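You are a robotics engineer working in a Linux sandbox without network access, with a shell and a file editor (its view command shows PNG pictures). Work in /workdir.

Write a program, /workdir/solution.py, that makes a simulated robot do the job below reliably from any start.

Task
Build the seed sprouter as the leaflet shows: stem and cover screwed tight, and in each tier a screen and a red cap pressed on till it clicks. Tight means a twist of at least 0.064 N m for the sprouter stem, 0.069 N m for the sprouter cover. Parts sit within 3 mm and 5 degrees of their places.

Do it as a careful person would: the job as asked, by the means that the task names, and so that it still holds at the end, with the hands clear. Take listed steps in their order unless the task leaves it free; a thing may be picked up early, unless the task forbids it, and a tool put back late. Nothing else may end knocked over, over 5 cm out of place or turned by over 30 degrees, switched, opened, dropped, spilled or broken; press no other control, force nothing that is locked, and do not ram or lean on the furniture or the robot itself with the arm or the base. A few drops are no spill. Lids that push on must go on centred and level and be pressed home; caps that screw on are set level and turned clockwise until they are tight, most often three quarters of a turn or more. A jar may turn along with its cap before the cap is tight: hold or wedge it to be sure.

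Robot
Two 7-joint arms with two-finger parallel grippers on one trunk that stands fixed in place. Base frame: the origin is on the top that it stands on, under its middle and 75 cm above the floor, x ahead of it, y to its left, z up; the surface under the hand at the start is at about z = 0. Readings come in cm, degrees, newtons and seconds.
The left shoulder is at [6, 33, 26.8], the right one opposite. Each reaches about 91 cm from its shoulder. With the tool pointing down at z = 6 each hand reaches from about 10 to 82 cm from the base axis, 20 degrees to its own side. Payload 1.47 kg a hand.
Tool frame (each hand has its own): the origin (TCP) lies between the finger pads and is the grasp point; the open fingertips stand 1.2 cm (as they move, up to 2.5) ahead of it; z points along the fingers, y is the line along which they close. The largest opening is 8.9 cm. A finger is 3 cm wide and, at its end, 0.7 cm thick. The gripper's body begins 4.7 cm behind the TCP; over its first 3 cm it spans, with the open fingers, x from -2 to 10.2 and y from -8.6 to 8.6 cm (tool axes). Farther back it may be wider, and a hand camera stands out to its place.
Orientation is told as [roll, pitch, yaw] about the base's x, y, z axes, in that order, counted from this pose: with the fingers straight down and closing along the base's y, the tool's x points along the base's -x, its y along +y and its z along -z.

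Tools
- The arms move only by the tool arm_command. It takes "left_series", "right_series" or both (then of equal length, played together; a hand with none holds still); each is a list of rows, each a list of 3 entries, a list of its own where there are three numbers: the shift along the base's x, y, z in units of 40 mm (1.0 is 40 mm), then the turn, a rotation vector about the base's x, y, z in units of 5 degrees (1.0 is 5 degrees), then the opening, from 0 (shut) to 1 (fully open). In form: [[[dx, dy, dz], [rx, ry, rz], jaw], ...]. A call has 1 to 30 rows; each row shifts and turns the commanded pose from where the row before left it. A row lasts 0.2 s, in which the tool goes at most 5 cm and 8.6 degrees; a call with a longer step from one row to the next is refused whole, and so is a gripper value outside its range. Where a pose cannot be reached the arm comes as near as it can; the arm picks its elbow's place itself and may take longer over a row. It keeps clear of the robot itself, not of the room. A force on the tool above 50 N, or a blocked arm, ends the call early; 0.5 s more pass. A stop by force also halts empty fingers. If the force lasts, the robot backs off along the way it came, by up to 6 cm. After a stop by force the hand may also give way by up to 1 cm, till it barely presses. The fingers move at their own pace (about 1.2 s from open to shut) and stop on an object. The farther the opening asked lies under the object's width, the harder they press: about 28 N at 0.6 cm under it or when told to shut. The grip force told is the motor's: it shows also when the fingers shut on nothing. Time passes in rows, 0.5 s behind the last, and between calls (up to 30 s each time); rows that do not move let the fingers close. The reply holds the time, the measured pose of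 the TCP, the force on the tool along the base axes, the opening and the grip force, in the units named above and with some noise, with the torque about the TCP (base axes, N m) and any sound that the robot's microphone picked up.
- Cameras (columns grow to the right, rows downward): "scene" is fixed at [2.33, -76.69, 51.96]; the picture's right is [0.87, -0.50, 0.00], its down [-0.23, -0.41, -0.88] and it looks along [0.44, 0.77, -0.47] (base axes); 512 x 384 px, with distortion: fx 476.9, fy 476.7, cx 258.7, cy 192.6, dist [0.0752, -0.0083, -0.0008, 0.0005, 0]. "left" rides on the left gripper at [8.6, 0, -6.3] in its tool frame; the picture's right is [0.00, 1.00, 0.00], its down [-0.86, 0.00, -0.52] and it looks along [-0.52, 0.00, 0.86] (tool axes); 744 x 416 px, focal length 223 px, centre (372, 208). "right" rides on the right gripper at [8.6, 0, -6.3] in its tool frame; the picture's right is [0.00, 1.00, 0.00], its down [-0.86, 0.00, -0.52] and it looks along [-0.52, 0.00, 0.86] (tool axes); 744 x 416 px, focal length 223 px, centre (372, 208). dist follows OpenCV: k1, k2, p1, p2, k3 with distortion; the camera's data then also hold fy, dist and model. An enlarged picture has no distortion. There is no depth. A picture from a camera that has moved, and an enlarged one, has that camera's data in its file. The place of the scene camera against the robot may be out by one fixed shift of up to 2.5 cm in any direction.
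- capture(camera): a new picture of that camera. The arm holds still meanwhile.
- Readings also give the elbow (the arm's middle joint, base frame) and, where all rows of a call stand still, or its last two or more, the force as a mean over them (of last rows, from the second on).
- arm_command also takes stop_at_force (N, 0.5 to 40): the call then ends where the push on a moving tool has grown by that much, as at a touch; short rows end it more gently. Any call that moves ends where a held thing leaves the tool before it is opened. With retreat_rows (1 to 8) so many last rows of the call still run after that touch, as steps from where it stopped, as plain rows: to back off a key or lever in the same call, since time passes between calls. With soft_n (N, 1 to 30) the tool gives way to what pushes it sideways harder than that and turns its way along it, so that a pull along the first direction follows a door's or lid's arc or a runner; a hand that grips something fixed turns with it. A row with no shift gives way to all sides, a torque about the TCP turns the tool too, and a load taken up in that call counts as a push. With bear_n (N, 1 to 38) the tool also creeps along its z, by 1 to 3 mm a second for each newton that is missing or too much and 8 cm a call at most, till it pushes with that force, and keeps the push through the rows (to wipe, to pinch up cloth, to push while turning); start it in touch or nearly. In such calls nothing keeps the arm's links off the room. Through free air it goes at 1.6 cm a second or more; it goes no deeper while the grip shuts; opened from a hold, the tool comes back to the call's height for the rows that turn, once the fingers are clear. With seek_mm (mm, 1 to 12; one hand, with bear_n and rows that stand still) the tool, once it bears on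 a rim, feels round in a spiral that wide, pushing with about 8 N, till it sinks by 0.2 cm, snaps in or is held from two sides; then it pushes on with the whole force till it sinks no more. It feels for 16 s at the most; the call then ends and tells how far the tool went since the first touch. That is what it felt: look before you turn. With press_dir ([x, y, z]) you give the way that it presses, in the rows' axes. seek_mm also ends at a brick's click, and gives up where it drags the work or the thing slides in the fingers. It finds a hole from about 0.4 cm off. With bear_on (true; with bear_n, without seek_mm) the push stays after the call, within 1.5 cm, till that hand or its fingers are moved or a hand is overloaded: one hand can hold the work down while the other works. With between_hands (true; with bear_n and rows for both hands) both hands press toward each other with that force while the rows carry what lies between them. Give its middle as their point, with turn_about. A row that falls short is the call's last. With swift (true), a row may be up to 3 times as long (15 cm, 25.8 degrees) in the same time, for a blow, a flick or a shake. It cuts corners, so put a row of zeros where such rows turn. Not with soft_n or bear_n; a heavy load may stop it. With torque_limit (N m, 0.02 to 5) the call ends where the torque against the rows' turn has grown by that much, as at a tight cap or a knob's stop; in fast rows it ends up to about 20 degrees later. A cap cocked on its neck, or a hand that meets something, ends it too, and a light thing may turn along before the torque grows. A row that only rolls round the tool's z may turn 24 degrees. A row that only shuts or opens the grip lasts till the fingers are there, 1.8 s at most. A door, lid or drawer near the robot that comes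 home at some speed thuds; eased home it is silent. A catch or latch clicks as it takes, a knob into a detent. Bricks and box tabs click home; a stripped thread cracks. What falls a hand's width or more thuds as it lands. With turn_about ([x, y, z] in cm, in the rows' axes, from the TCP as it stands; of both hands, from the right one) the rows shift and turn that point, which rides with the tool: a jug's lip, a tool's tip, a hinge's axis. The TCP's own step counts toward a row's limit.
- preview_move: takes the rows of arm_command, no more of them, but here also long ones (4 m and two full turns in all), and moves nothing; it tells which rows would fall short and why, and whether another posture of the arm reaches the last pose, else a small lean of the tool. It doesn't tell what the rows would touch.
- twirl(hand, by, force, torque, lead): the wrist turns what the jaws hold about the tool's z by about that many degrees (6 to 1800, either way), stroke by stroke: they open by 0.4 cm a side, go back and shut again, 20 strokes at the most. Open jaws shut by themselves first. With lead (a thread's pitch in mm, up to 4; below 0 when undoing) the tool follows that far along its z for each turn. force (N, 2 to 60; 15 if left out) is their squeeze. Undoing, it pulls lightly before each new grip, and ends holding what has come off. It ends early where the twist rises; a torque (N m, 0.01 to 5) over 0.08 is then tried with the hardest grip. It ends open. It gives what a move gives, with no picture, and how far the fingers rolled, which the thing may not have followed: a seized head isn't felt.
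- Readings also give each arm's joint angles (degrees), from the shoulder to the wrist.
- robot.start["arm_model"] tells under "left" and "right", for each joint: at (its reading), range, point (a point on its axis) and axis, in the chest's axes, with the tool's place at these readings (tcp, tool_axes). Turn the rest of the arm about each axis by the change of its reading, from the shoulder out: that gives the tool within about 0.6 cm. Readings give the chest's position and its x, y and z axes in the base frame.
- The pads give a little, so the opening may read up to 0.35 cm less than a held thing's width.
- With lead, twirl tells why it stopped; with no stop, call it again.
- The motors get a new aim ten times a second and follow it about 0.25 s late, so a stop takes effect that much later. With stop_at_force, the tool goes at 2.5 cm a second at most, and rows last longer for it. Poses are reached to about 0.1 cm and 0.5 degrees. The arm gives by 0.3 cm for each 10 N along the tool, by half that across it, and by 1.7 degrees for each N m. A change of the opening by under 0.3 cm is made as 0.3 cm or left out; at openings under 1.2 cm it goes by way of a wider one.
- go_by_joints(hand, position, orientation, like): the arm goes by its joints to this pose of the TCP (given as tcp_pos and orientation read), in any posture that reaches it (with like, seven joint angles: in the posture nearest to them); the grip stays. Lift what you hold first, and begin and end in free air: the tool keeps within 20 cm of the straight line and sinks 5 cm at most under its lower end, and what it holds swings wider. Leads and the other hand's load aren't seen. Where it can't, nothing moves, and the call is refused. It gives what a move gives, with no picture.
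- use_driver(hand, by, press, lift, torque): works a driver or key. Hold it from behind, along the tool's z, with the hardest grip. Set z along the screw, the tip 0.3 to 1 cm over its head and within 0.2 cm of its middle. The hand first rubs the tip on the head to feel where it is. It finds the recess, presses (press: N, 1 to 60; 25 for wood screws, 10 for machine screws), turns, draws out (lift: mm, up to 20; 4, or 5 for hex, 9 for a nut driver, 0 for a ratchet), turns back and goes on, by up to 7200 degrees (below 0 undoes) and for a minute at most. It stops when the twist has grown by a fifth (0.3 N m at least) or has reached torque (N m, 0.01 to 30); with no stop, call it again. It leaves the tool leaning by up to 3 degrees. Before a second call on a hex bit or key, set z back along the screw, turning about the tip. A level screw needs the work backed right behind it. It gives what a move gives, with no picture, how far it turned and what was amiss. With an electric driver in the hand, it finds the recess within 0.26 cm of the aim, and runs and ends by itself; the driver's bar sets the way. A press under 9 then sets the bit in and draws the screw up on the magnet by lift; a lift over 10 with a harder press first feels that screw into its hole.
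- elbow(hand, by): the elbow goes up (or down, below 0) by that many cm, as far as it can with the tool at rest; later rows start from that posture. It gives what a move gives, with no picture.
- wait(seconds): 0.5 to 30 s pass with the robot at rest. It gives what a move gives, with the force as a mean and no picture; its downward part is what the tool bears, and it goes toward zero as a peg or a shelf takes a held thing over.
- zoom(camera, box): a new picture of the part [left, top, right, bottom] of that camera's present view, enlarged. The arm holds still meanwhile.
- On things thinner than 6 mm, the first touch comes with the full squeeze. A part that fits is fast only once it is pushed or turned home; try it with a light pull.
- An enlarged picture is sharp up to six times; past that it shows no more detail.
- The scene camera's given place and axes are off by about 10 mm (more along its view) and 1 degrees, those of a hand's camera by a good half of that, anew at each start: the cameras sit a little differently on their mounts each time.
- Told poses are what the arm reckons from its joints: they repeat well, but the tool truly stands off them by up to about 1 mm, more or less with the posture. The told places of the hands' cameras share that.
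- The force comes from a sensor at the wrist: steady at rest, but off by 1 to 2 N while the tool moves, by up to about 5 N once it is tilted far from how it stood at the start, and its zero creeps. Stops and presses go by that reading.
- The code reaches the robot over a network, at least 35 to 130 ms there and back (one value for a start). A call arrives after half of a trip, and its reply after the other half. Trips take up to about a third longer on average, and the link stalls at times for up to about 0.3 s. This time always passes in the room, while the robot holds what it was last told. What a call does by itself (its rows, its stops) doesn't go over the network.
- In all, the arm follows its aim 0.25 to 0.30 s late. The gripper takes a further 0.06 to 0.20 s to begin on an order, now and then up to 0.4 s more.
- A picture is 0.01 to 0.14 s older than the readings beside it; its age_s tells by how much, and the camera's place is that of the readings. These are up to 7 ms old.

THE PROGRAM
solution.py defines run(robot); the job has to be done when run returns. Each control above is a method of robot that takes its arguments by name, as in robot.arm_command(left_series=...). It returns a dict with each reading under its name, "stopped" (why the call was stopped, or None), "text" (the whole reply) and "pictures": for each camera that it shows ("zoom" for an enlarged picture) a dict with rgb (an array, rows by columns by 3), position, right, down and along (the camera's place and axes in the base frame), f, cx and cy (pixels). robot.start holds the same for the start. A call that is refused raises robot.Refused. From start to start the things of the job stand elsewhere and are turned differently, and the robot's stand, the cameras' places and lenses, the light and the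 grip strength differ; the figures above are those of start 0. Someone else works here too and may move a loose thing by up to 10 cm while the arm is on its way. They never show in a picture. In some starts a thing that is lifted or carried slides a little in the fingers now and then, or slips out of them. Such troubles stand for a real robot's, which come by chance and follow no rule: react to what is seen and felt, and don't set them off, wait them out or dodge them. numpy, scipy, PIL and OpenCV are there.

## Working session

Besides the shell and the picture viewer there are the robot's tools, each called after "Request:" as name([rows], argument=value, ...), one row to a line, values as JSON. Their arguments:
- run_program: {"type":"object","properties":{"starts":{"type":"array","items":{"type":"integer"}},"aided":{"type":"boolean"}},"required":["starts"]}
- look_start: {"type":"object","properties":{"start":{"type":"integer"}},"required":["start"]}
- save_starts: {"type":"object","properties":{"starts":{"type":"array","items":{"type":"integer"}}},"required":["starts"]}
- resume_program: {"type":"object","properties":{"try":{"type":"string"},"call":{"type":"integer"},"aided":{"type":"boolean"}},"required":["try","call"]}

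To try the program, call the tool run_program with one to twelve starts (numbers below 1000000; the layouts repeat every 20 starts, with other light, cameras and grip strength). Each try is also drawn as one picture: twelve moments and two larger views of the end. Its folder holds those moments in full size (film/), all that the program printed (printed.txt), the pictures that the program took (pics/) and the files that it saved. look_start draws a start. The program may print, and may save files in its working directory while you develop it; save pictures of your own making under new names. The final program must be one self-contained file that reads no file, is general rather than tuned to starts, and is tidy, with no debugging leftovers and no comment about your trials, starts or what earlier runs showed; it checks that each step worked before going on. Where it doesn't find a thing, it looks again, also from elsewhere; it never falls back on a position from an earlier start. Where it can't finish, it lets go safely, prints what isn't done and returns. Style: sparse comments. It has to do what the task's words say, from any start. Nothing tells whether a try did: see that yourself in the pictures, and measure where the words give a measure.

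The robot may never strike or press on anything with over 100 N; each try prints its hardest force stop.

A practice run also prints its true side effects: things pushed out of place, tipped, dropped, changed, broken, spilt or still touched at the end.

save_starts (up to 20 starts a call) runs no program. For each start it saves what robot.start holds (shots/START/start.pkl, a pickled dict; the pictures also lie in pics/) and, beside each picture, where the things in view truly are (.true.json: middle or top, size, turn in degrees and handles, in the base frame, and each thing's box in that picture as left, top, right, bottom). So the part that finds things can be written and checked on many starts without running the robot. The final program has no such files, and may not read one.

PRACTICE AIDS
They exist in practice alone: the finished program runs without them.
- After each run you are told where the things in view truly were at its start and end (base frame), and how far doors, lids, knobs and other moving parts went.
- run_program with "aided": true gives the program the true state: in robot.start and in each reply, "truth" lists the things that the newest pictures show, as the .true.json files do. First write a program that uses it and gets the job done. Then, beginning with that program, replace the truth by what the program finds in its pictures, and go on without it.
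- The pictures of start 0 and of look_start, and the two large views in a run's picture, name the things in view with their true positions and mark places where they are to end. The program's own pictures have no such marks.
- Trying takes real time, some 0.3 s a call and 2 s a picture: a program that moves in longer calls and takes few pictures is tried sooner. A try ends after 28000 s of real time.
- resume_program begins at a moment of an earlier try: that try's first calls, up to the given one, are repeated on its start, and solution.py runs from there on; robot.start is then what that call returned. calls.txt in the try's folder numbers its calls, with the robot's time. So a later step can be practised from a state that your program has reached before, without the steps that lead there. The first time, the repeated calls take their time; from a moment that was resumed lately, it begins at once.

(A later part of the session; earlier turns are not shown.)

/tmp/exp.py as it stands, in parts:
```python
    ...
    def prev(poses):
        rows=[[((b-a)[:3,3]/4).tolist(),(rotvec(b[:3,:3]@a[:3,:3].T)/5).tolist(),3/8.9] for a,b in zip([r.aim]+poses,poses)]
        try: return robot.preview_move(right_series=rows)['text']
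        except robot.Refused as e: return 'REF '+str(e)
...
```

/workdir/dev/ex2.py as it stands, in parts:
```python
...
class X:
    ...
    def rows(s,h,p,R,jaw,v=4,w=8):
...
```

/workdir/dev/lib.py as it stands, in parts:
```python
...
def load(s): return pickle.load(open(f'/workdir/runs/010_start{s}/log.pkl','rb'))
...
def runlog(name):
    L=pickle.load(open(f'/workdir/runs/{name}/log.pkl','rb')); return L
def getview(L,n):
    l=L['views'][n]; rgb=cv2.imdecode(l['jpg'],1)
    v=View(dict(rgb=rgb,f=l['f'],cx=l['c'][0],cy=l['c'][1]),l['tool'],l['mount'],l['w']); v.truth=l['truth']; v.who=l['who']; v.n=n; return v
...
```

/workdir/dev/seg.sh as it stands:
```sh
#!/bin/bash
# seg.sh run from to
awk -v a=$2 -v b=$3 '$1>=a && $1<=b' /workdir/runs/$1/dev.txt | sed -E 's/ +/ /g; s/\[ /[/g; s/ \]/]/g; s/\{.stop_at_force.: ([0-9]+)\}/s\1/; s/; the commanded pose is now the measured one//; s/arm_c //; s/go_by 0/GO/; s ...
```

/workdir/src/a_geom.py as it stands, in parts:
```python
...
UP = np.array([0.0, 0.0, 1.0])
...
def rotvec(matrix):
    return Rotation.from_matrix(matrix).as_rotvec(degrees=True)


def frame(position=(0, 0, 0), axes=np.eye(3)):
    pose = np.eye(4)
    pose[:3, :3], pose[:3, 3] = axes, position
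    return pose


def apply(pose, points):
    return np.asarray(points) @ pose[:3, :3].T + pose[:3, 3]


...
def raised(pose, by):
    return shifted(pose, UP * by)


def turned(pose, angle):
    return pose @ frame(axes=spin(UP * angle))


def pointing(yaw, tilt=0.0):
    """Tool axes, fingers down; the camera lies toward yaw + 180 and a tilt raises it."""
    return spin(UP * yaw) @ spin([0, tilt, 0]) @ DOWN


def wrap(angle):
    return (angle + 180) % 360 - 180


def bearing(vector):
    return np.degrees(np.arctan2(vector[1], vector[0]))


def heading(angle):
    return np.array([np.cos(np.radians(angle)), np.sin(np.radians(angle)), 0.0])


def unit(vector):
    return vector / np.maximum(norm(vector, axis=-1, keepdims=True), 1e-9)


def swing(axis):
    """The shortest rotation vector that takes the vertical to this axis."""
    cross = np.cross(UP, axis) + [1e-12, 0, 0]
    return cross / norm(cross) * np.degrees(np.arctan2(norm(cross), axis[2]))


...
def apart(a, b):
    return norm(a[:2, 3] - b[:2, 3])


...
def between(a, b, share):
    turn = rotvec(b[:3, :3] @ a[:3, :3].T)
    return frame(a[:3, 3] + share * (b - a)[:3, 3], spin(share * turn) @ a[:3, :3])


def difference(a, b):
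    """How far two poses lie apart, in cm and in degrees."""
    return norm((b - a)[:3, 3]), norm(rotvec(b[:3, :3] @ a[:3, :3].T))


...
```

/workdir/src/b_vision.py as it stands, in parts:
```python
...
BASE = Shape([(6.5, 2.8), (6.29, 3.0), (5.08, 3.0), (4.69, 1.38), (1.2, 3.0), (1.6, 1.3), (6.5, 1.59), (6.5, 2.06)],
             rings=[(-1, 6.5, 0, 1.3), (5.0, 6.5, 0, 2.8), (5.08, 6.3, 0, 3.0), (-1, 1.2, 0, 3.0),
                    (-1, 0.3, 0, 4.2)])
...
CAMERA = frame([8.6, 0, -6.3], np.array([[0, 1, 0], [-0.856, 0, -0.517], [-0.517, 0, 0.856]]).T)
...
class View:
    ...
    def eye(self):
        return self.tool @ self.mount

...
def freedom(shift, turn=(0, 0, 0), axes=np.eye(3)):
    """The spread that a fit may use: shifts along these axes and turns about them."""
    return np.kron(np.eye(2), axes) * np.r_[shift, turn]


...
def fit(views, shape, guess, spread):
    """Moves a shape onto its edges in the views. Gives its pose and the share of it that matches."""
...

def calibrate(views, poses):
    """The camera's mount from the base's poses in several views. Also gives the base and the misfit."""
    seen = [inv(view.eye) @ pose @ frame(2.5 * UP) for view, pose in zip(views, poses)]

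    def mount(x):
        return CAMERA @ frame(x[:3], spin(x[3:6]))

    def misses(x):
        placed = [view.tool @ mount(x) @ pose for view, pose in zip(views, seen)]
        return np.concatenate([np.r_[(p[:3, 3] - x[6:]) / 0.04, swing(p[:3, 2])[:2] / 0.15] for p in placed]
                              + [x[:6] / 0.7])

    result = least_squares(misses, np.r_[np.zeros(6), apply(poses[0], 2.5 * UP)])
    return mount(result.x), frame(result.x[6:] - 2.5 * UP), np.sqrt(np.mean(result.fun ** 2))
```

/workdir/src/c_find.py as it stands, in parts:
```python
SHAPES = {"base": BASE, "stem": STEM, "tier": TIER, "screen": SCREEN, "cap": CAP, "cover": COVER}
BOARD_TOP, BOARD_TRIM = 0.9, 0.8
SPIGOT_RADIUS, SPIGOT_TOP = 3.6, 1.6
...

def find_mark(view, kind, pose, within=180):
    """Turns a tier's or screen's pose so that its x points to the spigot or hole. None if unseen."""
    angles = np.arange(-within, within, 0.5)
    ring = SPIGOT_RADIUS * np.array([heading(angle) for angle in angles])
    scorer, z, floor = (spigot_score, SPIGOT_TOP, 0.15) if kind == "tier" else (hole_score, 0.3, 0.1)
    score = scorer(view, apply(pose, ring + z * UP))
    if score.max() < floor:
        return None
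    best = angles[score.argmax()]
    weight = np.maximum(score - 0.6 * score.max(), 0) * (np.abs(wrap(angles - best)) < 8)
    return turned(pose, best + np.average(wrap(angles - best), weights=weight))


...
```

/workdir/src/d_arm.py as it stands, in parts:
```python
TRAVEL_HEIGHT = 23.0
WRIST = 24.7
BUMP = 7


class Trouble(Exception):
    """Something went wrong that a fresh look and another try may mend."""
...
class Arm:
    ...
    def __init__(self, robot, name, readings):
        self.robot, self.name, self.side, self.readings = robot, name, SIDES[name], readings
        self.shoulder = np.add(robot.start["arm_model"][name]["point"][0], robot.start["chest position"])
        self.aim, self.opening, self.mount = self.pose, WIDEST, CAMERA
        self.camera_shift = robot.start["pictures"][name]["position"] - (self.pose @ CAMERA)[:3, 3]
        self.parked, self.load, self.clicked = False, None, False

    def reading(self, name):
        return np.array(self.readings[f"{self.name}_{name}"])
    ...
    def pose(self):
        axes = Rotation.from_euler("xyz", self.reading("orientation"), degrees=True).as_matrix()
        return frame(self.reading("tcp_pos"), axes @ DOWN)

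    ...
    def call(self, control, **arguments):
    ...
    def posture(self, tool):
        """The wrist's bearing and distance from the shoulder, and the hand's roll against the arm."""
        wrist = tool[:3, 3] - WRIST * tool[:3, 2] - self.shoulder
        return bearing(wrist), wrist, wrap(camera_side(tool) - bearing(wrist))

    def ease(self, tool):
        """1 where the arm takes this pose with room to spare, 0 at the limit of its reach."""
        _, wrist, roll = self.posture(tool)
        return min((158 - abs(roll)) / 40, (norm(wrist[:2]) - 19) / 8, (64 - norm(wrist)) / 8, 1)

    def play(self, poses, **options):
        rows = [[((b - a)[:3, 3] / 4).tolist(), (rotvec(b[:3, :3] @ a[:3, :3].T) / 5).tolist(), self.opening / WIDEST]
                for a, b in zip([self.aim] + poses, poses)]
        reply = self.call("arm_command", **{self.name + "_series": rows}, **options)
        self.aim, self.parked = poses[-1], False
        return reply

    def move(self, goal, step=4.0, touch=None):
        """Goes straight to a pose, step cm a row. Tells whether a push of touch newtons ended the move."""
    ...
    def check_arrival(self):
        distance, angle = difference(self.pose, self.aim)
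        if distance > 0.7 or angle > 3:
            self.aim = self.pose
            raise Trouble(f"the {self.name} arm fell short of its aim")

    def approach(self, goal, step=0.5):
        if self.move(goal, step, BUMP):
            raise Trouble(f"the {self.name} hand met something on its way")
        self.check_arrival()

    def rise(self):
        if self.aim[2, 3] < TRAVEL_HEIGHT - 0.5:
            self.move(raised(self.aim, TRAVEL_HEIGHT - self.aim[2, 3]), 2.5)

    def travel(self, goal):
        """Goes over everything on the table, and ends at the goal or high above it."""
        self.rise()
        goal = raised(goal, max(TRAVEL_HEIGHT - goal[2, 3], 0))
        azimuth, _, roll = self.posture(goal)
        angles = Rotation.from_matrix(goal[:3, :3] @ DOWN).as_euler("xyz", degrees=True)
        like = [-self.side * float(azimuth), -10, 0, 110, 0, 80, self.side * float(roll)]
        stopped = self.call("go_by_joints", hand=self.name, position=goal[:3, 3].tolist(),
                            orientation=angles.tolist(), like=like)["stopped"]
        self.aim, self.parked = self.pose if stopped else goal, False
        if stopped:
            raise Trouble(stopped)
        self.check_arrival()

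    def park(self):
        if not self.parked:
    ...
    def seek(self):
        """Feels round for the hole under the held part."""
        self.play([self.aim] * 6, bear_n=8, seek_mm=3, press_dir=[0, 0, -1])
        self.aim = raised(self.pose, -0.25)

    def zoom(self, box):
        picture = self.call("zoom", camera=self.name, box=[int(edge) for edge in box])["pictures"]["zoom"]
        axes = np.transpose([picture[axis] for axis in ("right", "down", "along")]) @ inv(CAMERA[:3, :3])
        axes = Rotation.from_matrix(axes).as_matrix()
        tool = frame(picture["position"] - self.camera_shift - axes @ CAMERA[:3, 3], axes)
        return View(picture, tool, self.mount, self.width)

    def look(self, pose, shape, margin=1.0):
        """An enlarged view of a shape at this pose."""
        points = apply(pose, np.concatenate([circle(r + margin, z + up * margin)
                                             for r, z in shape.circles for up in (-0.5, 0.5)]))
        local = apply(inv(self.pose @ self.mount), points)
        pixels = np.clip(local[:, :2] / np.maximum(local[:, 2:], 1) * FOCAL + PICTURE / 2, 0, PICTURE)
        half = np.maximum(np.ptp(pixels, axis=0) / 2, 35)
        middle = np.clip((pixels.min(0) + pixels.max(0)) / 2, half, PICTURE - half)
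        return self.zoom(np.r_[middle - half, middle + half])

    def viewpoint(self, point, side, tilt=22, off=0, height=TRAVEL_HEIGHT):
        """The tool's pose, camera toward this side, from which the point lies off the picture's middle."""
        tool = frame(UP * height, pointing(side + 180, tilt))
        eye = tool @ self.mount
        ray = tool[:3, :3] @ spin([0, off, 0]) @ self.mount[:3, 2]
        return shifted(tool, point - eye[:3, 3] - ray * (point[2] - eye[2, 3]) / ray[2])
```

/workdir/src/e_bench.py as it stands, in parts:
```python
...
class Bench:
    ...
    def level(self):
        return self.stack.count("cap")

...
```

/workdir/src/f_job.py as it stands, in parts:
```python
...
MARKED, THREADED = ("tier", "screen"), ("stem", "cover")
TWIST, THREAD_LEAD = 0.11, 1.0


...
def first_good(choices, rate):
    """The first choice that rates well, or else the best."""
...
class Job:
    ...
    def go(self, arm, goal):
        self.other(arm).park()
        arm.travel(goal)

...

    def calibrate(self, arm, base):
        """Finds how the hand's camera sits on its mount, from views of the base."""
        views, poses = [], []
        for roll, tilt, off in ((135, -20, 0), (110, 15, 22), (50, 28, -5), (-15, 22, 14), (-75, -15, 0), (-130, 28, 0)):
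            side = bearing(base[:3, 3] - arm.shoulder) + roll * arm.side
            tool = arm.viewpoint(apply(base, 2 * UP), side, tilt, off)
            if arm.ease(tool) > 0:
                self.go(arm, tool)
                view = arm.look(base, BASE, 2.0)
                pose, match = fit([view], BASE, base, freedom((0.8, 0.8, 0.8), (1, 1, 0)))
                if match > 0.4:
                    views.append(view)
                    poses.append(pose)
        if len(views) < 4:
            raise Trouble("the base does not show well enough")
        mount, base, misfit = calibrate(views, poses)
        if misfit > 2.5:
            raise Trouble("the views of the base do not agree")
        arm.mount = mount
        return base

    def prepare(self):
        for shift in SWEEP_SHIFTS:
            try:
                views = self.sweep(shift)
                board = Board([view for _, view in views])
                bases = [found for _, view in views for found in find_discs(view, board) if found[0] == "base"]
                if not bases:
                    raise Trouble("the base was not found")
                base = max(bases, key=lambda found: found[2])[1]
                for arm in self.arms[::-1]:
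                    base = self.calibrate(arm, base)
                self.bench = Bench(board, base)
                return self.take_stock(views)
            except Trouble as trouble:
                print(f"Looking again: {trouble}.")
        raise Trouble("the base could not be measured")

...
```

```bash
cd /workdir && cat > /tmp/p.py <<'E'
import re
exec(open('/workdir/dev/lib.py').read())
O=pickle.load(open('/workdir/runs/017_start0/prev.pkl','rb'))
last=None
for name,roll,z,tilt,poses,t in O:
    if (name,roll,tilt)!=last: print(f'\n{name:5s} {roll:4d} {tilt:3d}',end=''); last=name,roll,tilt
    if poses is None: print(' ',t[:60],end=''); continue
    m=re.search(r'row ([\d, ]+) \(',t); rows=[int(x) for x in m[1].split(',')] if m else [31]
    k=rows[0]-1
    p=poses[max(k-1,0)]; col=np.array([6,33]) if name.startswith('other') else np.array([6,-33]) if name.startswith('own') else np.zeros(2)
    cam=apply(p,[8.6,0,-6.3]); wr=apply(p,[0,0,-24.7])
    why=re.search(r'\(row (\d+): (.*?);',t)
    w=(why[2].replace('the arm would meet','').replace(' the ','').replace('oint ','')[:3]) if why else ''
    print(f' |{"!" if k<3 else " "}t{norm(p[:2,3]-col):3.0f} c{norm(cam[:2]-col):3.0f} w{norm(wr[:2]-col):3.0f} {w:3s}',end='')
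E
python3 /tmp/p.py
```

```text
own   -150 -15 | t 25 c 17 w 20 rob | t 21 c 13 w 16 j4, | t 17 c 10 w 12 rob
own   -150   0 | t 20 c 13 w 20 j4, | t 15 c  9 w 15 rob | t 15 c  9 w 15 rob
own   -150  24 | t 13 c  9 w 22 rob | t 12 c  8 w 21 rob | t 10 c  6 w 19 rob
own   -125 -15 | t 22 c 18 w 19 rob | t 16 c 13 w 13 j2, | t 13 c 11 w 11 rob
own   -125   0 | t 19 c 16 w 19 rob | t 13 c 11 w 13 rob | t 12 c 10 w 12 rob
own   -125  24 | t 13 c 11 w 20 j4  | t 11 c  9 w 18 rob | t 11 c  9 w 18 rob
own   -100 -15 | t 19 c 20 w 19 rob | t 14 c 16 w 14 rob | t 14 c 16 w 14 rob
own   -100   0 | t 18 c 18 w 18 j4  | t 15 c 16 w 15 rob | t 13 c 14 w 13 rob
own   -100  24 | t 14 c 14 w 18 rob | t 13 c 13 w 18 rob | t 13 c 13 w 18 rob
own    -60 -15 | t 14 c 21 w 18 j4  | t 11 c 18 w 15 rob | t 11 c 18 w 15 rob
own    -60   0 | t 19 c 24 w 19 rob | t 13 c 19 w 13 rob | t 13 c 19 w 13 rob
own    -60  24 | t 22 c 25 w 19 rob | t 14 c 17 w 12 rob | t 15 c 18 w 13 rob
own      0 -15 | t 11 c 21 w 17 j4  | t 10 c 20 w 16 rob | t  9 c 19 w 15 rob
own      0   0 | t 19 c 27 w 19 rob | t 15 c 23 w 15 rob | t 11 c 19 w 11 rob
own      0  24 | t 22 c 27 w 12 rob | t 25 c 30 w 15 j2, | t 17 c 22 w  7 rob
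own     60 -15 | t 13 c 20 w 17 j4  | t 11 c 18 w 15 rob | t 11 c 18 w 15 rob
own     60   0 | t 18 c 23 w 18 j4  | t 13 c 19 w 13 rob | t 12 c 18 w 12 rob
own     60  24 | t 21 c 24 w 18 j4  | t 17 c 20 w 15 j2, | t 14 c 17 w 12 rob
own    100 -15 | t 18 c 19 w 18 j4  | t 14 c 16 w 14 rob | t 15 c 16 w 15 rob
own    100   0 | t 18 c 18 w 18 j4  | t 14 c 15 w 14 rob | t 13 c 14 w 13 rob
own    100  24 | t 15 c 15 w 19 rob | t 13 c 13 w 18 rob | t 12 c 12 w 17 rob
own    125 -15 | t 21 c 17 w 18 j4  | t 15 c 12 w 12 rob | t 14 c 11 w 11 rob
own    125   0 | t 18 c 15 w 18 j4  | t 13 c 11 w 13 rob | t 13 c 11 w 13 rob
own    125  24 | t 13 c 11 w 20 j4  | t 12 c 10 w 19 rob | t 11 c  9 w 18 rob
own    150 -15 | t 24 c 16 w 19 rob | t 18 c 10 w 13 j2, | t 17 c 10 w 12 rob
own    150   0 | t 18 c 11 w 18 j4  | t 15 c  9 w 15 rob | t 14 c  8 w 14 rob
own    150  24 | t 13 c  9 w 22 rob | t 12 c  8 w 21 rob | t 10 c  6 w 19 rob
mid    150 -15 | t  9 c  6 w  5 rob | t  6 c  6 w  4 rob | t  5 c  6 w  4    
mid    150   0 | t  8 c  5 w  8 rob | t  5 c  5 w  5     | t  5 c  5 w  5    
mid    150  24 | t  8 c  5 w 17 rob | t  5 c  3 w 14     | t  5 c  3 w 14    
mid    110 -15 | t 16 c  6 w 10 rob | t 13 c  3 w  7 rob | t 10 c  1 w  4 rob
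mid    110   0 | t 13 c  5 w 13 rob | t 10 c  2 w 10 rob | t  8 c  1 w  8 rob
mid    110  24 | t  8 c  3 w 18 rob | t  5 c  1 w 15     | t  5 c  1 w 15    
mid     60 -15 | t 10 c  9 w  8 rob | t  6 c  8 w  6 rob | t  5 c  8 w  5    
mid     60   0 | t  9 c  8 w  9 rob | t  5 c  7 w  5     | t  5 c  7 w  5    
mid     60  24 | t  9 c  7 w 17 rob | t  5 c  5 w 14     | t  5 c  5 w 14    
mid      0 -15 | t  9 c 16 w 13 rob | t  5 c 13 w 10     | t  5 c 13 w 10    
mid      0   0 | t  9 c 15 w  9 rob | t  5 c 12 w  5     | t  5 c 12 w  5    
mid      0  24 | t 11 c 14 w 11 rob | t  7 c 10 w  9 rob | t  5 c  9 w  9    
mid    -60 -15 | t  7 c 17 w 13 rob | t  5 c 15 w 11     | t  5 c 15 w 11    
mid    -60   0 | t  7 c 16 w  7 rob | t  5 c 14 w  5     | t  5 c 14 w  5    
mid    -60  24 | t 12 c 17 w  2 rob | t 10 c 15 w  1 rob | t  7 c 12 w  3 rob
mid   -110 -15 | t  8 c 17 w 13 rob | t  5 c 14 w 11     | t  5 c 14 w 11    
mid   -110   0 | t  8 c 15 w  8 rob | t  5 c 13 w  5     | t  5 c 13 w  5    
mid   -110  24 | t 10 c 14 w  8 rob | t  6 c 10 w  7 rob | t  5 c  9 w  7    
mid   -150 -15 | t 10 c 15 w 12 rob | t  6 c 12 w  9 rob | t  5 c 11 w  8    
mid   -150   0 | t 10 c 14 w 10 rob | t  7 c 11 w  7 rob | t  5 c 10 w  5    
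mid   -150  24 | t 10 c 12 w 14 rob | t  8 c 10 w 12 j7  | t  5 c  8 w 11    
other -140 -15 | t 13 c 22 w 18 oth | t 17 c 25 w 22 oth | t 17 c 25 w 22 oth
other -140   0 | t 18 c 25 w 18 oth | t 19 c 26 w 19 oth | t 19 c 26 w 19 oth
other -140  24 | t 23 c 27 w 16 oth | t 23 c 27 w 16 oth | t 21 c 25 w 14 oth
other  -90 -15 | t 13 c 23 w 19 oth | t 17 c 27 w 23 oth | t 17 c 27 w 23 oth
other  -90   0 | t 18 c 26 w 18 oth | t 20 c 28 w 20 oth | t 19 c 27 w 19 oth
other  -90  24 | t 28 c 33 w 18 oth | t 27 c 32 w 17 oth | t 24 c 29 w 14 oth
other  -45 -15 | t 13 c 20 w 17 oth | t 17 c 24 w 21 oth | t 17 c 24 w 21 oth
other  -45   0 | t 18 c 23 w 18 oth | t 19 c 24 w 19 oth | t 19 c 24 w 19 oth
other  -45  24 | t 21 c 24 w 18 oth | t 23 c 26 w 20 oth | t 21 c 24 w 18 oth
other    0 -15 | t 17 c 17 w 17 oth | t 19 c 19 w 18 oth | t 21 c 21 w 20 oth
other    0   0 | t 18 c 18 w 18 oth | t 19 c 19 w 19 oth | t 21 c 21 w 21 oth
other    0  24 | t 14 c 14 w 19 rob | t 17 c 16 w 22 oth | t 20 c 19 w 24 oth
other   45 -15 | t 23 c 15 w 18 oth | t 21 c 13 w 16 oth | t 20 c 12 w 15 oth
other   45   0 | t 18 c 11 w 18 oth | t 18 c 11 w 18 oth | t 19 c 12 w 19 oth
other   45  24 | t 13 c  9 w 22 rob | t 19 c 15 w 28 oth | t 17 c 13 w 26 oth
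other   90 -15 | t 25 c 15 w 19 oth | t 23 c 13 w 17 oth | t 27 c 17 w 21 oth
other   90   0 | t 18 c 10 w 18 oth | t 22 c 14 w 22 oth | t 25 c 17 w 25 oth
other   90  24 | t 14 c  9 w 24 rob | t 21 c 16 w 31 oth | t 20 c 15 w 30 oth
other  140 -15 | t 21 c 19 w 19 oth | t 20 c 18 w 18 oth | t 21 c 19 w 19 oth
other  140   0 | t 18 c 16 w 18 oth | t 19 c 17 w 19 oth | t 19 c 17 w 19 oth
other  140  24 | t 13 c 11 w 19 rob | t 17 c 15 w 23 oth | t 18 c 16 w 24 oth
```

```bash
cd /workdir && grep -n "left the tool" runs/0*/dev.txt | cut -c1-80; dev/seg.sh 015_start10 212 250 "." 200 | grep -v " GO "
```

```text
runs/015_start10/dev.txt:272: 234  585.8   l arm_c 5  [ 30.71 -28.49   7.34] [  
runs/015_start10/dev.txt:273: 234  585.8 TROUBLE pick stopped in row 5 (left han
 221 547.7 == take_stock
 221 547.7 -> find_parts (array([35.02, -0.12, 1.02]), {'stem': [], 'tier': [[54.2, 34.7]], 'screen': [[47.6, -28.6], [31.1, -29.8], [47.5, -15.1]], 'cap': [[36.2, -12.4], [25.0, -21.4]], 'cover': [[3
 221 547.7 == on_stack screen
 223 559.3 FIT 40 on_stack screen v [58] m 0.26 d [-0.12 -0.17 -0.02] turn 0.9 err [-12.58 14.72 6.39] true [47.5, -15.0, 2.0] yaw -90.0 tilt 0
 223 559.3 FIT 41 on_stack screen v [58] m 0.28 d [0.11 0.05 0.] turn 0.6 err [-12.36 14.92 7.71] true [47.5, -15.0, 2.0] yaw -90.0 tilt 0
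 225 562.1 FIT 42 inspect screen v [59] m 0.85 d [0.01 0.05 0.04] turn 0.3 err [0.02 -0.04 0.08] true [31.1, -29.7, 2.0] yaw -5.0 tilt 0
 225 562.1 -> find_mark screen v 59 dir 264.6
 225 562.1 == pick left screen
 228 572.0 l 1 [30.69 -28.5 23.03] [0.1 23.9 109.7] F [-0.4 -0.4 -0.1] w 4.35
 229 579.3 l 10 s7 [30.71 -28.54 6.83] [0.1 23.9 109.7] F [-0.3 -0.3 0.] w 4.35
 230 579.3 FIT 43 pick screen v [60] m 0.81 d [-0.02 0.05 -0.05] turn 0.3 err [0. 0. 0.03] true [31.1, -29.7, 2.0] yaw -5.0 tilt 0
 230 579.3 -> find_mark screen v 60 dir 264.9
 231 580.5 l 2 [30.71 -28.54 6.86] [0.1 23.9 109.7] F [-0.3 -0.3 0.] w 4.35
 232 583.1 l 10 s7 [30.7 -28.45 4.36] [0.1 23.9 109.7] F [-0.3 -0.4 0.1] w 4.35
 233 584.5 l 1 [30.7 -28.44 4.35] [0.1 23.9 109.7] F [-0.5 -0.4 0.2] w 3.09
 234 585.8 l 5 [30.71 -28.49 7.34] [0.1 23.9 109.7] F [-0.2 -0.5 0.] w 0.0 >> stopped in row 5 (left hand): the held thing left the tool
 234 585.8 TROUBLE pick stopped in row 5 (left hand): the held thing left the tool
 234 585.8 == clear_hands
 235 588.0 l 8 [30.67 -28.49 23.1] [0.1 23.9 109.7] F [-0.3 -0.3 0.] w 0.0
 236 590.0 l 1 [30.68 -28.52 23.01] [0.1 23.9 109.7] F [-0.1 -0.4 0.] w 8.87
 245 601.9 == take_stock
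 245 601.9 -> find_parts (array([34.97, -0.17, 0.93]), {'stem': [], 'tier': [[54.1, 34.6]], 'screen': [[31.0, -29.9], [47.5, -15.0], [47.5, -28.5]], 'cap': [[24.7, -21.3], [36.1, -12.4]], 'cover': [[3
 245 601.9 == on_stack screen
 247 612.5 FIT 44 on_stack screen v [65] m 0.27 d [-0.06 -0.11 0.13] turn 0.3 err [-12.58 14.72 6.45] true [47.5, -15.0, 2.0] yaw -90.0 tilt 0
 247 612.5 FIT 45 on_stack screen v [65] m 0.24 d [0.01 0.21 -0.03] turn 0.7 err [-12.53 15.04 7.59] true [47.5, -15.0, 2.0] yaw -90.0 tilt 0
 249 614.2 FIT 46 inspect screen v [66] m 0.82 d [-0. -0.05 -0.05] turn 0.8 err [0. -0.07 0.1] true [47.5, -15.0, 2.0] yaw -90.0 tilt 0
 249 614.2 -> find_mark None
 249 614.2 == clear_hands
```

```bash
cd /workdir && cat > dev/nudges.py <<'E'
import pickle,sys,glob,numpy as np
for r in sorted(glob.glob(f'/workdir/runs/{sys.argv[1]}_*')):
    try: L=pickle.load(open(r+'/log.pkl','rb'))
    except Exception: continue
    known=[]; out=[]
    for v in L['views']:
        for t in v['truth'] or []:
            c=np.array(t['centre'])
            if c[2]>3.2 or not t['name'].startswith(('sprouter','seed','siphon')) or 'board' in t['name']: continue
            same=[k for k in known if k['name']==t['name']]
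            k=min(same,key=lambda k:np.linalg.norm(k['c']-c)) if same else None
            if k is None or np.linalg.norm(k['c']-c)>3:
                known.append(dict(name=t['name'],c=c,yaw=t['yaw'],call=v['call']))
                if v['call']>35: out.append(f"{v['call']}:new {t['name'].split()[1]}{c[:2].tolist()}")
                continue
            if np.linalg.norm(k['c']-c)>0.25: out.append(f"{k['call']}-{v['call']}:{t['name'].split()[1]}{k['c'][:2].tolist()}+{(c-k['c']).round(1).tolist()}"); k['c']=c
            k['call']=v['call']
    print(r.split('/')[-1],' '.join(out).replace(', ',','))
E
python3 dev/nudges.py 015 | cut -c1-700
```

```text
015_start0 137:new cap[34.1,-16.1] 143:new cap[28.7,-12.2] 370:new cap[31.3,-28.7]
015_start1 67:new tier[45.6,14.6]
015_start10 42-50:cap[25.1,-21.8]+[0.0,0.3,0.0] 42-50:cap[25.2,-0.9]+[-1.4,-0.6,-0.9] 126:new cap[46.0,9.5] 230-238:screen[31.1,-29.7]+[-0.2,-0.2,0.0]
015_start14 
015_start15 41-49:cap[25.1,-1.6]+[-1.7,-0.3,-0.7]
015_start16 137:new cap[45.9,-9.5]
015_start18 241:new cap[31.3,-16.6] 337:new cap[31.3,-28.8]
015_start2 96:new screen[36.2,-19.0] 159:new cap[37.1,16.2] 421:new cap[31.8,-28.9] 480-491:base[35.0,0.0]+[0.0,-0.3,0.0]
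015_start24 
015_start3 86:new tier[48.7,12.6] 67-121:tier[49.0,8.7]+[-0.2,0.9,0.0]
015_start5 133:new cap[48.8,-9.6]
015_start9 
```

```bash
cd /workdir && dev/seg.sh 015_start15 35 50 . 170; python3 - <<'E'
exec(open('/workdir/dev/lib.py').read())
for r in('015_start15','015_start10'):
  L=runlog(r)
  for v in L['views']:
    if v['call']<52:
        print(v['call'],[(t['centre'],t['tilt']) for t in v['truth'] if t['name']=='siphon cap' and abs(t['centre'][1])<4],end='; ')
  print()
E
```

```text
 35 63.7 FIT 11 calibrate base v [15] m 0.76 d [0.05 0.13 -0.88] turn 0.3 err [0.01 0.22 -0.85] true [35.0, 0.0, 3.0] yaw -90.0 tilt 0
 35 63.7 -> calibrate n 6 mount [-0. 0.11 -0.83] base [35.02 0.09 0.88] misfit 0.73
 35 63.7 == take_stock
 35 63.7 -> find_parts (array([35.01, 0.06, 0.92]), {'stem': [[49.4, 0.2]], 'tier': [[45.8, 15.3], [44.0, 31.3], [29.0, 32.4]], 'screen': [[26.1, -31.5], [50.4, -15.8], [
 35 63.7 == add stem
 36 75.9 l GO [48.2 0.76 22.96] [0. 21.9 149.9] F [0.2 0.3 -0.6] w 8.88
 37 75.9 FIT 12 inspect stem v [16] m 0.84 d [0.17 -0.1 0.1] turn 0.1 err [0.06 0.08 0.1] true [49.5, 0.0, 6.0] yaw -90.0 tilt 0
 37 75.9 == pick left stem
 38 77.6 l GO [49.58 0.13 23.01] [0. -0.2 179.9] F [0. 0.2 -0.8] w 8.88
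 39 79.3 l 1 [49.59 0.12 23.03] [0. -0.2 179.9] F [0. 0.2 -0.9] w 2.96
 40 83.2 l 5 s7 [49.56 0.08 15.29] [0. -0.2 179.9] F [0. 0.5 -0.5] w 2.96
 41 83.2 FIT 13 pick stem v [17] m 0.83 d [0.05 0.05 -0.03] turn 0.1 err [0.09 0.12 0.07] true [49.5, 0.0, 6.0] yaw -90.0 tilt 0
 42 84.4 l 2 [49.68 0.11 15.31] [0. -0.2 179.9] F [0. 0.3 -0.3] w 2.96
 43 89.4 l 22 s7 [49.65 0.12 8.99] [0. -0.2 179.9] F [0.2 0.2 -0.3] w 2.96
 44 90.6 l 1 [49.65 0.1 8.99] [0.1 -0.2 179.9] F [0.3 -0.2 -0.3] w 1.41
 45 92.2 l 5 [49.61 0.17 12.04] [0. -0.2 179.9] F [0.3 0.4 -0.8] w 1.41
 45 92.2 == insert left
 46 94.1 l 6 [49.61 0.06 22.99] [0. -0.2 179.9] F [0.3 0. -0.7] w 1.41
 47 95.9 l GO [34.99 0.07 23.01] [0. 0.2 -138.8] F [0.1 -0.3 -0.8] w 1.41
 48 99.7 l 5 s7 [35. 0.04 15.56] [0. 0.2 -138.8] F [0.4 0.3 -0.5] w 1.41
 49 99.7 FIT 14 sight_stack base v [18] m 0.65 d [-0.01 0.03 -0.05] turn 0.1 err [0.01 0.09 -0.03] true [35.0, 0.0, 3.0] yaw -90.0 tilt 0
 50 99.7 FIT 15 in_hand stem v [19] m 0.73 d [-0. 0.05 0.07] turn 0.3 err [0.1 0.12 0.03] true [34.9, 0.0, 12.6] yaw -49.0 tilt 1
3 [([25.1, -1.6, 1.7], 90)]; 5 [([25.1, -1.6, 1.7], 90)]; 8 [([25.1, -1.6, 1.7], 90)]; 10 [([25.1, -1.6, 1.7], 90)]; 12 [([25.1, -1.6, 1.7], 90)]; 14 [([25.1, -1.6, 1.7], 90)]; 16 [([25.1, -1.6, 1.7], 90)]; 18 [([25.1, -1.6, 1.7], 90)]; 20 [([25.1, -1.6, 1.7], 90)]; 22 [([25.1, -1.6, 1.7], 90)]; 25 [([25.1, -1.6, 1.7], 90)]; 27 [([25.1, -1.6, 1.7], 90)]; 29 [([25.1, -1.6, 1.7], 90)]; 31 [([25.1, -1.6, 1.7], 90)]; 33 [([25.1, -1.6, 1.7], 90)]; 35 [([25.1, -1.6, 1.7], 90)]; 37 [([25.1, -1.6, 1.7], 90)]; 41 [([25.1, -1.6, 1.7], 90)]; 49 [([23.4, -1.9, 1.0], 0)]; 50 [([23.4, -1.9, 1.0], 0)]; 
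3 [([25.2, -0.9, 1.7], 90)]; 5 [([25.2, -0.9, 1.7], 90)]; 8 [([25.2, -0.9, 1.7], 90)]; 10 [([25.2, -0.9, 1.7], 90)]; 12 [([25.2, -0.9, 1.7], 90)]; 14 [([25.2, -0.9, 1.7], 90)]; 16 [([25.2, -0.9, 1.7], 90)]; 18 [([25.2, -0.9, 1.7], 90)]; 20 [([25.2, -0.9, 1.7], 90)]; 22 [([25.2, -0.9, 1.7], 90)]; 25 [([25.2, -0.9, 1.7], 90)]; 27 [([25.2, -0.9, 1.7], 90)]; 29 [([25.2, -0.9, 1.7], 90)]; 31 [([25.2, -0.9, 1.7], 90)]; 33 [([25.2, -0.9, 1.7], 90)]; 35 [([25.2, -0.9, 1.7], 90)]; 38 [([25.2, -0.9, 1.7], 90)]; 42 [([25.2, -0.9, 1.7], 90)]; 50 [([23.8, -1.5, 0.8], 90)]; 51 [([23.8, -1.5, 0.8], 90)]; 
```

```bash
cd /workdir && cp -r src /tmp/src015 && python3 - <<'E'
import re
def sub(f,a,b,n=1):
    s=open(f).read(); assert s.count(a)>=1,(f,a); assert n!=1 or s.count(a)==1,(f,a,s.count(a)); open(f,'w').write(s.replace(a,b))
B,C,D,Eb,F=('src/'+x for x in('b_vision.py','c_find.py','d_arm.py','e_bench.py','f_job.py'))
sub(B,'''def calibrate(views, poses):
    """The camera's mount from the base's poses in several views. Also gives the base and the misfit."""''',
'''def calibrate(views, poses, level):
    """The camera's mount from the poses, in several views, of the base at this level. Also the base and the misfit."""''')
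sub(B,'''                              + [x[:6] / 0.7])''','''                              + [x[:6] / 0.7, [(x[8] - 2.5 - level) / 0.03]])''')
sub(C,'BOARD_TOP, BOARD_TRIM = 0.9, 0.8','BOARD_TOP, BOARD_TRIM = 0.9, 1.05')
sub(C,'''def find_mark(view, kind, pose, within=180):
    """Turns a tier's or screen's pose so that its x points to the spigot or hole. None if unseen."""
    angles = np.arange(-within, within, 0.5)
    ring = SPIGOT_RADIUS * np.array([heading(angle) for angle in angles])
    scorer, z, floor = (spigot_score, SPIGOT_TOP, 0.15) if kind == "tier" else (hole_score, 0.3, 0.1)
    score = scorer(view, apply(pose, ring + z * UP))
    if score.max() < floor:
        return None
    best = angles[score.argmax()]
    weight = np.maximum(score - 0.6 * score.max(), 0) * (np.abs(wrap(angles - best)) < 8)
    return turned(pose, best + np.average(wrap(angles - best), weights=weight))
''','''def find_mark(view, kind, pose, within=180, floor=0.05):
    """Turns a tier's or screen's pose so that its x points to the spigot or hole. None if unseen."""
    angles = np.arange(-within, within, 0.5)
    ring = SPIGOT_RADIUS * np.array([heading(angle) for angle in angles])
    scorer, z = (spigot_score, SPIGOT_TOP) if kind == "tier" else (hole_score, 0.3)
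    score = scorer(view, apply(pose, ring + z * UP))
    best = angles[score.argmax()]
    off = wrap(angles - best)
    if score.max() < score[np.abs(off) > 15].max(initial=0) + floor:
        return None
    weight = np.maximum(score - 0.6 * score.max(), 0) * (np.abs(off) < 8)
    return turned(pose, best + np.average(off, weights=weight))
''')
sub(D,'''        self.parked, self.load, self.clicked = False, None, False
''','''        self.parked, self.load, self.clicked = False, None, False
        self.out_of_reach = []
''')
sub(D,'''        _, wrist, roll = self.posture(tool)
        return min((158 - abs(roll)) / 40, (norm(wrist[:2]) - 19) / 8, (64 - norm(wrist)) / 8, 1)
''','''        if any(apart(tool, pose) < 6 and difference(tool, pose)[1] < 35 for pose in self.out_of_reach):
            return -1
        _, wrist, roll = self.posture(tool)
        tip_camera_wrist = apply(tool, [(0, 0, 0), CAMERA[:3, 3], (0, 0, -WRIST)])[:, :2]
        own, other = (norm(tip_camera_wrist - self.shoulder[:2] * [1, side], axis=1) for side in (1, -1))
        gaps = np.r_[own - (13.5, 9.5, 19.5 if tool[2, 3] < 20 else 15), other - (20, 17, 22),
                     tip_camera_wrist[:2, 0] - (11, 5)]
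        return min((158 - abs(roll)) / 40, gaps.min() / 6, (64 - norm(wrist)) / 8, 1)
''')
sub(D,'''        if distance > 0.7 or angle > 3:
            self.aim = self.pose
''','''        if distance > 0.7 or angle > 3:
            self.out_of_reach.append(self.aim)
            self.aim = self.pose
''')
sub(D,'''    def approach(self, goal, step=0.5):
        if self.move(goal, step, BUMP):
            raise Trouble(f"the {self.name} hand met something on its way")
        self.check_arrival()
''','''    def approach(self, goal, step=0.5, allowance=0.0):
        """Goes gently to a pose. A touch is a fault, except within the allowance of it."""
        if not self.move(goal, step, BUMP):
            self.check_arrival()
        elif difference(self.aim, goal)[0] < allowance:
            self.move(raised(self.aim, 0.15))
        else:
            raise Trouble(f"the {self.name} hand met something on its way")
''')
sub(D,'''        goal = raised(goal, max(TRAVEL_HEIGHT - goal[2, 3], 0))
        azimuth, _, roll = self.posture(goal)
''','''        goal = raised(goal, max(TRAVEL_HEIGHT - goal[2, 3], 0))
        try:
            self.swing_to(goal)
        except Trouble:
            self.out_of_reach.append(goal)
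            self.swing_to(frame([38, 22 * self.side, 30], pointing(180 - 20 * self.side)))
            self.swing_to(goal)
            self.out_of_reach.pop()

    def swing_to(self, goal):
        azimuth, _, roll = self.posture(goal)
''')
sub(D,'''        self.aim = raised(self.pose, -0.25)
''','''        self.aim = raised(self.pose, -0.25)

    def press(self, force):
        """Presses down for a moment. Beyond what a touch stop allows, the arm's own force limit ends the push."""
        goal = raised(self.aim, -0.5 - 0.05 * force)
        if force <= 40:
            self.move(goal, 0.15, force)
        else:
            self.play([between(self.aim, goal, (i + 1) / 25) for i in range(25)])
            self.aim = self.pose

    def roll_to(self, roll):
        start, turn = self.aim, self.posture(self.aim)[2] - roll
        self.play([turned(start, angle) for angle in np.linspace(0, turn, int(abs(turn) / 15) + 2)] + [turned(start, turn)])

    def twirl(self):
        """Spins a threaded part down. Tells whether its twist has begun to rise."""
        stopped = self.call("twirl", hand=self.name, by=1800, lead=THREAD_LEAD)["stopped"]
        self.aim, self.opening = self.pose, self.width
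        return bool(stopped)

    def tighten(self):
        """Twists the held part and bears on it, which keeps the base from turning along. Tells whether it is tight."""
        poses = [turned(self.aim, 2 * max(row - 3, 0)) for row in range(30)]
        stopped = self.play(poses, bear_n=HOLD_DOWN, torque_limit=TWIST)["stopped"]
        self.aim = self.pose if stopped else raised(self.pose, -0.3)
        return bool(stopped) and "torque" in stopped
''')
sub(D,'''BUMP = 7
''','''BUMP = 7
THREAD_LEAD, TWIST, HOLD_DOWN = 1.1, 0.11, 8
''')
sub(F,'''TWIST, THREAD_LEAD = 0.11, 1.0
''','''CALIBRATION_VIEWS = (135, -20, 0), (110, 15, 22), (50, 28, -5), (-15, 22, 14), (-75, -15, 0), (-130, 28, 0)
''')
s=open(F).read()
a=s.index('    def calibrate(self, arm, base):'); b=s.index('    def prepare(self):')
s=s[:a]+'''    def calibrate(self, arm, base):
        """Finds how the hand's camera sits on its mount, from views of the base."""
        base, views = frame([base[0, 3], base[1, 3], BOARD_TOP]), []
        for roll, tilt, off in CALIBRATION_VIEWS:
            side = bearing(base[:3, 3] - arm.shoulder) + roll * arm.side
            tools = [arm.viewpoint(apply(base, 2 * UP), side, tilt + more, off) for more in (0, 10, 20)]
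            tool = first_good(tools, lambda tool: arm.ease(tool) + 0.5)
            if arm.ease(tool) > 0:
                self.go(arm, tool)
                views.append(arm.look(base, BASE, 2.5))
        for spread in (0.9, 0.25):
            fits = [(view,) + fit([view], BASE, base, freedom([spread] * 3, (1, 1, 0))) for view in views]
            fits = [(view, pose) for view, pose, match in fits if match > 0.4]
            if len(fits) < 4:
                raise Trouble("the base does not show well enough")
            mount, base, misfit = calibrate(*zip(*fits), BOARD_TOP)
            for view in views:
                view.mount = mount
        if misfit > 2.5:
            raise Trouble("the views of the base do not agree")
        arm.mount = mount
        return base

'''+s[b:]
open(F,'w').write(s)
E
cat > /tmp/c.py <<'E'
exec(open('/workdir/dev/lib.py').read())
for r in sorted(glob.glob('/workdir/runs/015_*')):
  L=runlog(r.split('/')[-1])
  for arm in('right','left'):
    ns=[n for n,l in enumerate(L['views'][:16]) if l['arm']==arm and 'calibrate' in l['who']][:4 if '24' in r else 6]
    if not ns: continue
    views=[getview(L,n) for n in ns]; g=[f for f in L['fits'] if f['views']==[ns[0]]][0]['guess']
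    base=frame([g[0,3],g[1,3],.9]); out=[]
    for spread in (0.9,.25):
        fits=[(v,)+fit([v],BASE,base,freedom([spread]*3,(1,1,0))) for v in views]; ms=[f[2] for f in fits]
        fits=[(v,p) for v,p,m in fits if m>.4]
        mount,base,mis=calibrate(*zip(*fits),.9)
        for v in views: v.mount=mount
        out.append(f"{(inv(CAMERA)@mount)[:3,3].round(2)} {base[:3,3].round(2)} {mis:.2f} min {min(ms):.2f}")
    print(r[-7:],arm[0],' | '.join(out))
E
python3 /tmp/c.py
```

```text
_start0 r [-0.54  0.05 -0.56] [35.12  0.    0.9 ] 0.55 min 0.75 | [-0.55  0.06 -0.56] [35.12  0.    0.9 ] 0.54 min 0.75
_start0 l [ 0.05 -0.14  0.02] [35.09 -0.04  0.89] 0.44 min 0.71 | [ 0.05 -0.12  0.02] [35.09 -0.04  0.89] 0.43 min 0.71
_start1 r [-0.37  0.15 -0.59] [35.02 -0.01  0.89] 0.79 min 0.64 | [-0.39  0.15 -0.59] [35.02 -0.01  0.89] 0.82 min 0.64
_start1 l [0.17 0.01 0.06] [35.    0.06  0.92] 0.96 min 0.76 | [0.17 0.01 0.06] [35.    0.06  0.92] 0.96 min 0.76
start10 r [-0.22 -0.25 -0.18] [35.02 -0.06  0.91] 0.70 min 0.67 | [-0.18 -0.23 -0.18] [35.02 -0.06  0.91] 0.65 min 0.68
start10 l [-0.05  0.25 -1.4 ] [35.05  0.01  0.91] 0.51 min 0.74 | [-0.04  0.25 -1.41] [35.06  0.01  0.91] 0.51 min 0.74
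start14 r [0.02 0.28 0.22] [34.95 -0.03  0.91] 0.65 min 0.77 | [0.   0.28 0.22] [34.95 -0.02  0.91] 0.63 min 0.77
start14 l [-0.3  -0.39 -0.48] [35.05 -0.05  0.89] 0.91 min 0.73 | [-0.31 -0.39 -0.48] [35.05 -0.05  0.89] 0.91 min 0.73
start15 r [-0.61 -0.19 -0.77] [34.97  0.1   0.91] 1.27 min 0.74 | [-0.6  -0.18 -0.77] [34.97  0.1   0.91] 1.28 min 0.73
start15 l [-0.    0.11 -0.84] [35.02  0.09  0.9 ] 0.72 min 0.73 | [ 0.01  0.12 -0.84] [35.02  0.09  0.9 ] 0.73 min 0.73
start16 r [-0.25  0.25 -0.14] [34.96  0.05  0.9 ] 0.56 min 0.67 | [-0.25  0.25 -0.14] [34.96  0.05  0.9 ] 0.54 min 0.67
start16 l [-0.39  0.04  0.27] [35.04  0.06  0.9 ] 0.81 min 0.65 | [-0.38  0.06  0.27] [35.04  0.06  0.9 ] 0.78 min 0.64
start18 r [ 0.29 -0.5   0.16] [35.03 -0.02  0.9 ] 0.57 min 0.74 | [ 0.29 -0.49  0.16] [35.03 -0.02  0.9 ] 0.57 min 0.74
start18 l [-0.16  0.04  0.12] [35.07 -0.06  0.9 ] 0.54 min 0.71 | [-0.15  0.04  0.12] [35.07 -0.06  0.9 ] 0.54 min 0.70
_start2 r [ 0.05  0.22 -0.68] [35.06 -0.05  0.84] 1.47 min 0.72 | [ 0.05  0.21 -0.68] [35.06 -0.05  0.84] 1.46 min 0.72
_start2 l [ 0.48  0.25 -0.91] [35.06 -0.04  0.91] 0.88 min 0.72 | [ 0.47  0.25 -0.91] [35.06 -0.04  0.91] 0.87 min 0.72
start24 r [ 0.07  0.06 -1.33] [29.98 -0.    0.92] 0.84 min 0.63 | [ 0.07  0.06 -1.33] [29.98 -0.    0.92] 0.84 min 0.63
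_start3 r [ 0.07 -0.3   1.27] [35.02  0.02  0.9 ] 0.51 min 0.74 | [ 0.09 -0.29  1.27] [35.01  0.02  0.9 ] 0.52 min 0.74
_start3 l [0.46 0.6  0.54] [35.03 -0.02  0.89] 0.72 min 0.61 | [0.46 0.59 0.53] [35.03 -0.02  0.9 ] 0.74 min 0.61
_start5 r [-0.11  0.41 -1.21] [35.  -0.   0.9] 0.58 min 0.73 | [-0.08  0.41 -1.21] [35.  -0.   0.9] 0.59 min 0.73
_start5 l [-0.48  0.    0.44] [35.01  0.03  0.9 ] 0.49 min 0.75 | [-0.51  0.    0.44] [35.01  0.03  0.9 ] 0.47 min 0.76
_start9 r [0.18 0.09 0.65] [35.07 -0.08  0.91] 0.64 min 0.64 | [0.19 0.1  0.65] [35.07 -0.08  0.91] 0.63 min 0.64
_start9 l [-0.21  0.24 -0.91] [35.03 -0.02  0.89] 1.66 min 0.67 | [-0.22  0.25 -0.9 ] [35.03 -0.02  0.89] 1.63 min 0.67
```

```bash
cd /workdir && cat > /tmp/c.py <<'E'
exec(open('/workdir/dev/lib.py').read())
for r,arm in (('015_start2','right'),('015_start9','left'),('015_start15','right'),('015_start0','right')):
    L=runlog(r)
    ns=[n for n,l in enumerate(L['views'][:16]) if l['arm']==arm and 'calibrate' in l['who']][:6]
    views=[getview(L,n) for n in ns]; base=frame([35,0,.9])
    fits=[(v,)+fit([v],BASE,base,freedom([.9]*3,(1,1,0))) for v in views]
    mount,b,mis=calibrate(*zip(*[f[:2] for f in fits]),.9)
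    print(r,arm,mis,(inv(CAMERA)@mount)[:3,3],rotvec((inv(CAMERA)@mount)[:3,:3]))
    for v,p,m in fits:
        q=v.tool@mount@inv(v.eye)@p; e=apply(q,2.5*UP)-[35,0,3.4]; ray=unit(apply(q,2.5*UP)-v.eye[:3,3])
        print('   ',e,'along',round(e@ray,2),'tilt',swing(q[:3,2])[:2],'dist',round(norm(q[:3,3]-v.eye[:3,3]),1),round(m,2))
E
python3 /tmp/c.py; python3 -c "
import json,glob
for s in (0,2,9,15): print(s,{k:v for k,v in json.load(open(f'/workdir/runs/015_start{s}/pics/000_right.json')).items()})" | cut -c1-400
```

```text
015_start2 right 1.4670103213515273 [ 0.049  0.219 -0.676] [-0.294 -0.153  0.422]
    [ 0.066 -0.142 -0.253] along 0.04 tilt [-0.232 -0.072] dist 39.0 0.72
    [ 0.068  0.043 -0.012] along 0.01 tilt [ 0.041 -0.116] dist 30.6 0.75
    [ 0.042  0.017 -0.023] along 0.02 tilt [-0.127  0.155] dist 32.0 0.78
    [ 0.071 -0.179 -0.14 ] along 0.13 tilt [-0.318  0.011] dist 31.4 0.8
    [0.08  0.016 0.014] along 0.01 tilt [-0.127 -0.126] dist 36.4 0.78
    [ 0.032 -0.052 -0.078] along 0.08 tilt [-0.212  0.022] dist 31.8 0.8
015_start9 left 1.6537921280066041 [-0.207  0.235 -0.905] [ 0.291  0.484 -0.457]
    [-0.139  0.026 -0.128] along 0.07 tilt [0.1   0.089] dist 38.0 0.72
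    [ 0.082 -0.078  0.055] along -0.06 tilt [ 0.229 -0.299] dist 30.6 0.72
    [ 0.089 -0.113  0.065] along -0.08 tilt [-0.189 -0.026] dist 31.9 0.67
    [-0.036  0.033 -0.064] along 0.06 tilt [0.261 0.192] dist 31.3 0.72
    [ 0.143 -0.075  0.043] along -0.02 tilt [ 0.113 -0.403] dist 36.0 0.74
    [ 0.029  0.073 -0.078] along 0.08 tilt [ 0.351 -0.015] dist 31.8 0.71
015_start15 right 1.2704651281748176 [-0.608 -0.192 -0.767] [ 0.208 -0.174 -0.902]
    [0.07  0.119 0.132] along 0.01 tilt [ 0.251 -0.05 ] dist 38.9 0.75
    [-0.053  0.09  -0.013] along 0.0 tilt [0.049 0.214] dist 30.6 0.75
    [-0.076  0.025 -0.024] along 0.04 tilt [0.014 0.221] dist 32.1 0.74
    [0.006 0.131 0.047] along -0.04 tilt [ 0.2   -0.081] dist 31.3 0.75
    [-0.096  0.063 -0.098] along -0.01 tilt [0.116 0.166] dist 36.4 0.78
    [-0.053  0.16   0.015] along -0.02 tilt [0.28  0.274] dist 31.8 0.76
015_start0 right 0.5468643375409187 [-0.54   0.05  -0.561] [ 0.528  0.2   -0.082]
    [0.112 0.    0.006] along -0.01 tilt [ 0.083 -0.086] dist 38.1 0.75
    [ 0.112  0.005 -0.01 ] along 0.02 tilt [ 0.007 -0.212] dist 30.6 0.76
    [0.159 0.013 0.013] along -0.03 tilt [-0.067  0.074] dist 31.9 0.79
    [ 0.107 -0.015  0.014] along -0.01 tilt [ 0.13  -0.068] dist 31.3 0.8
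    [0.134 0.02  0.035] along 0.02 tilt [ 0.025 -0.17 ] dist 36.8 0.79
    [ 0.114 -0.015 -0.037] along 0.04 tilt [-0.012  0.009] dist 31.8 0.8
0 {'position': [30.24, -5.11, 41.45], 'right': [0.0017, 1.0, 0.0005], 'down': [0.8548, -0.0016, 0.519], 'along': [0.519, -0.0005, -0.8548], 'f': 222.8, 'cx': 372.0, 'cy': 208.0, 'age_s': 0.029}
2 {'position': [37.5, 1.65, 41.73], 'right': [0.0014, 1.0, -0.0018], 'down': [0.8543, -0.0002, 0.5198], 'along': [0.5198, -0.0023, -0.8543], 'f': 222.8, 'cx': 372.0, 'cy': 208.0, 'age_s': 0.016}
9 {'position': [30.23, -5.44, 35.14], 'right': [0.0012, 1.0, -0.0013], 'down': [0.8563, -0.0004, 0.5166], 'along': [0.5166, -0.0017, -0.8563], 'f': 222.8, 'cx': 372.0, 'cy': 208.0, 'age_s': 0.053}
15 {'position': [30.24, -5.18, 39.8], 'right': [0.0051, 1.0, 0.0037], 'down': [0.8571, -0.0063, 0.5153], 'along': [0.5153, 0.0006, -0.8571], 'f': 222.8, 'cx': 372.0, 'cy': 208.0, 'age_s': 0.027}
```

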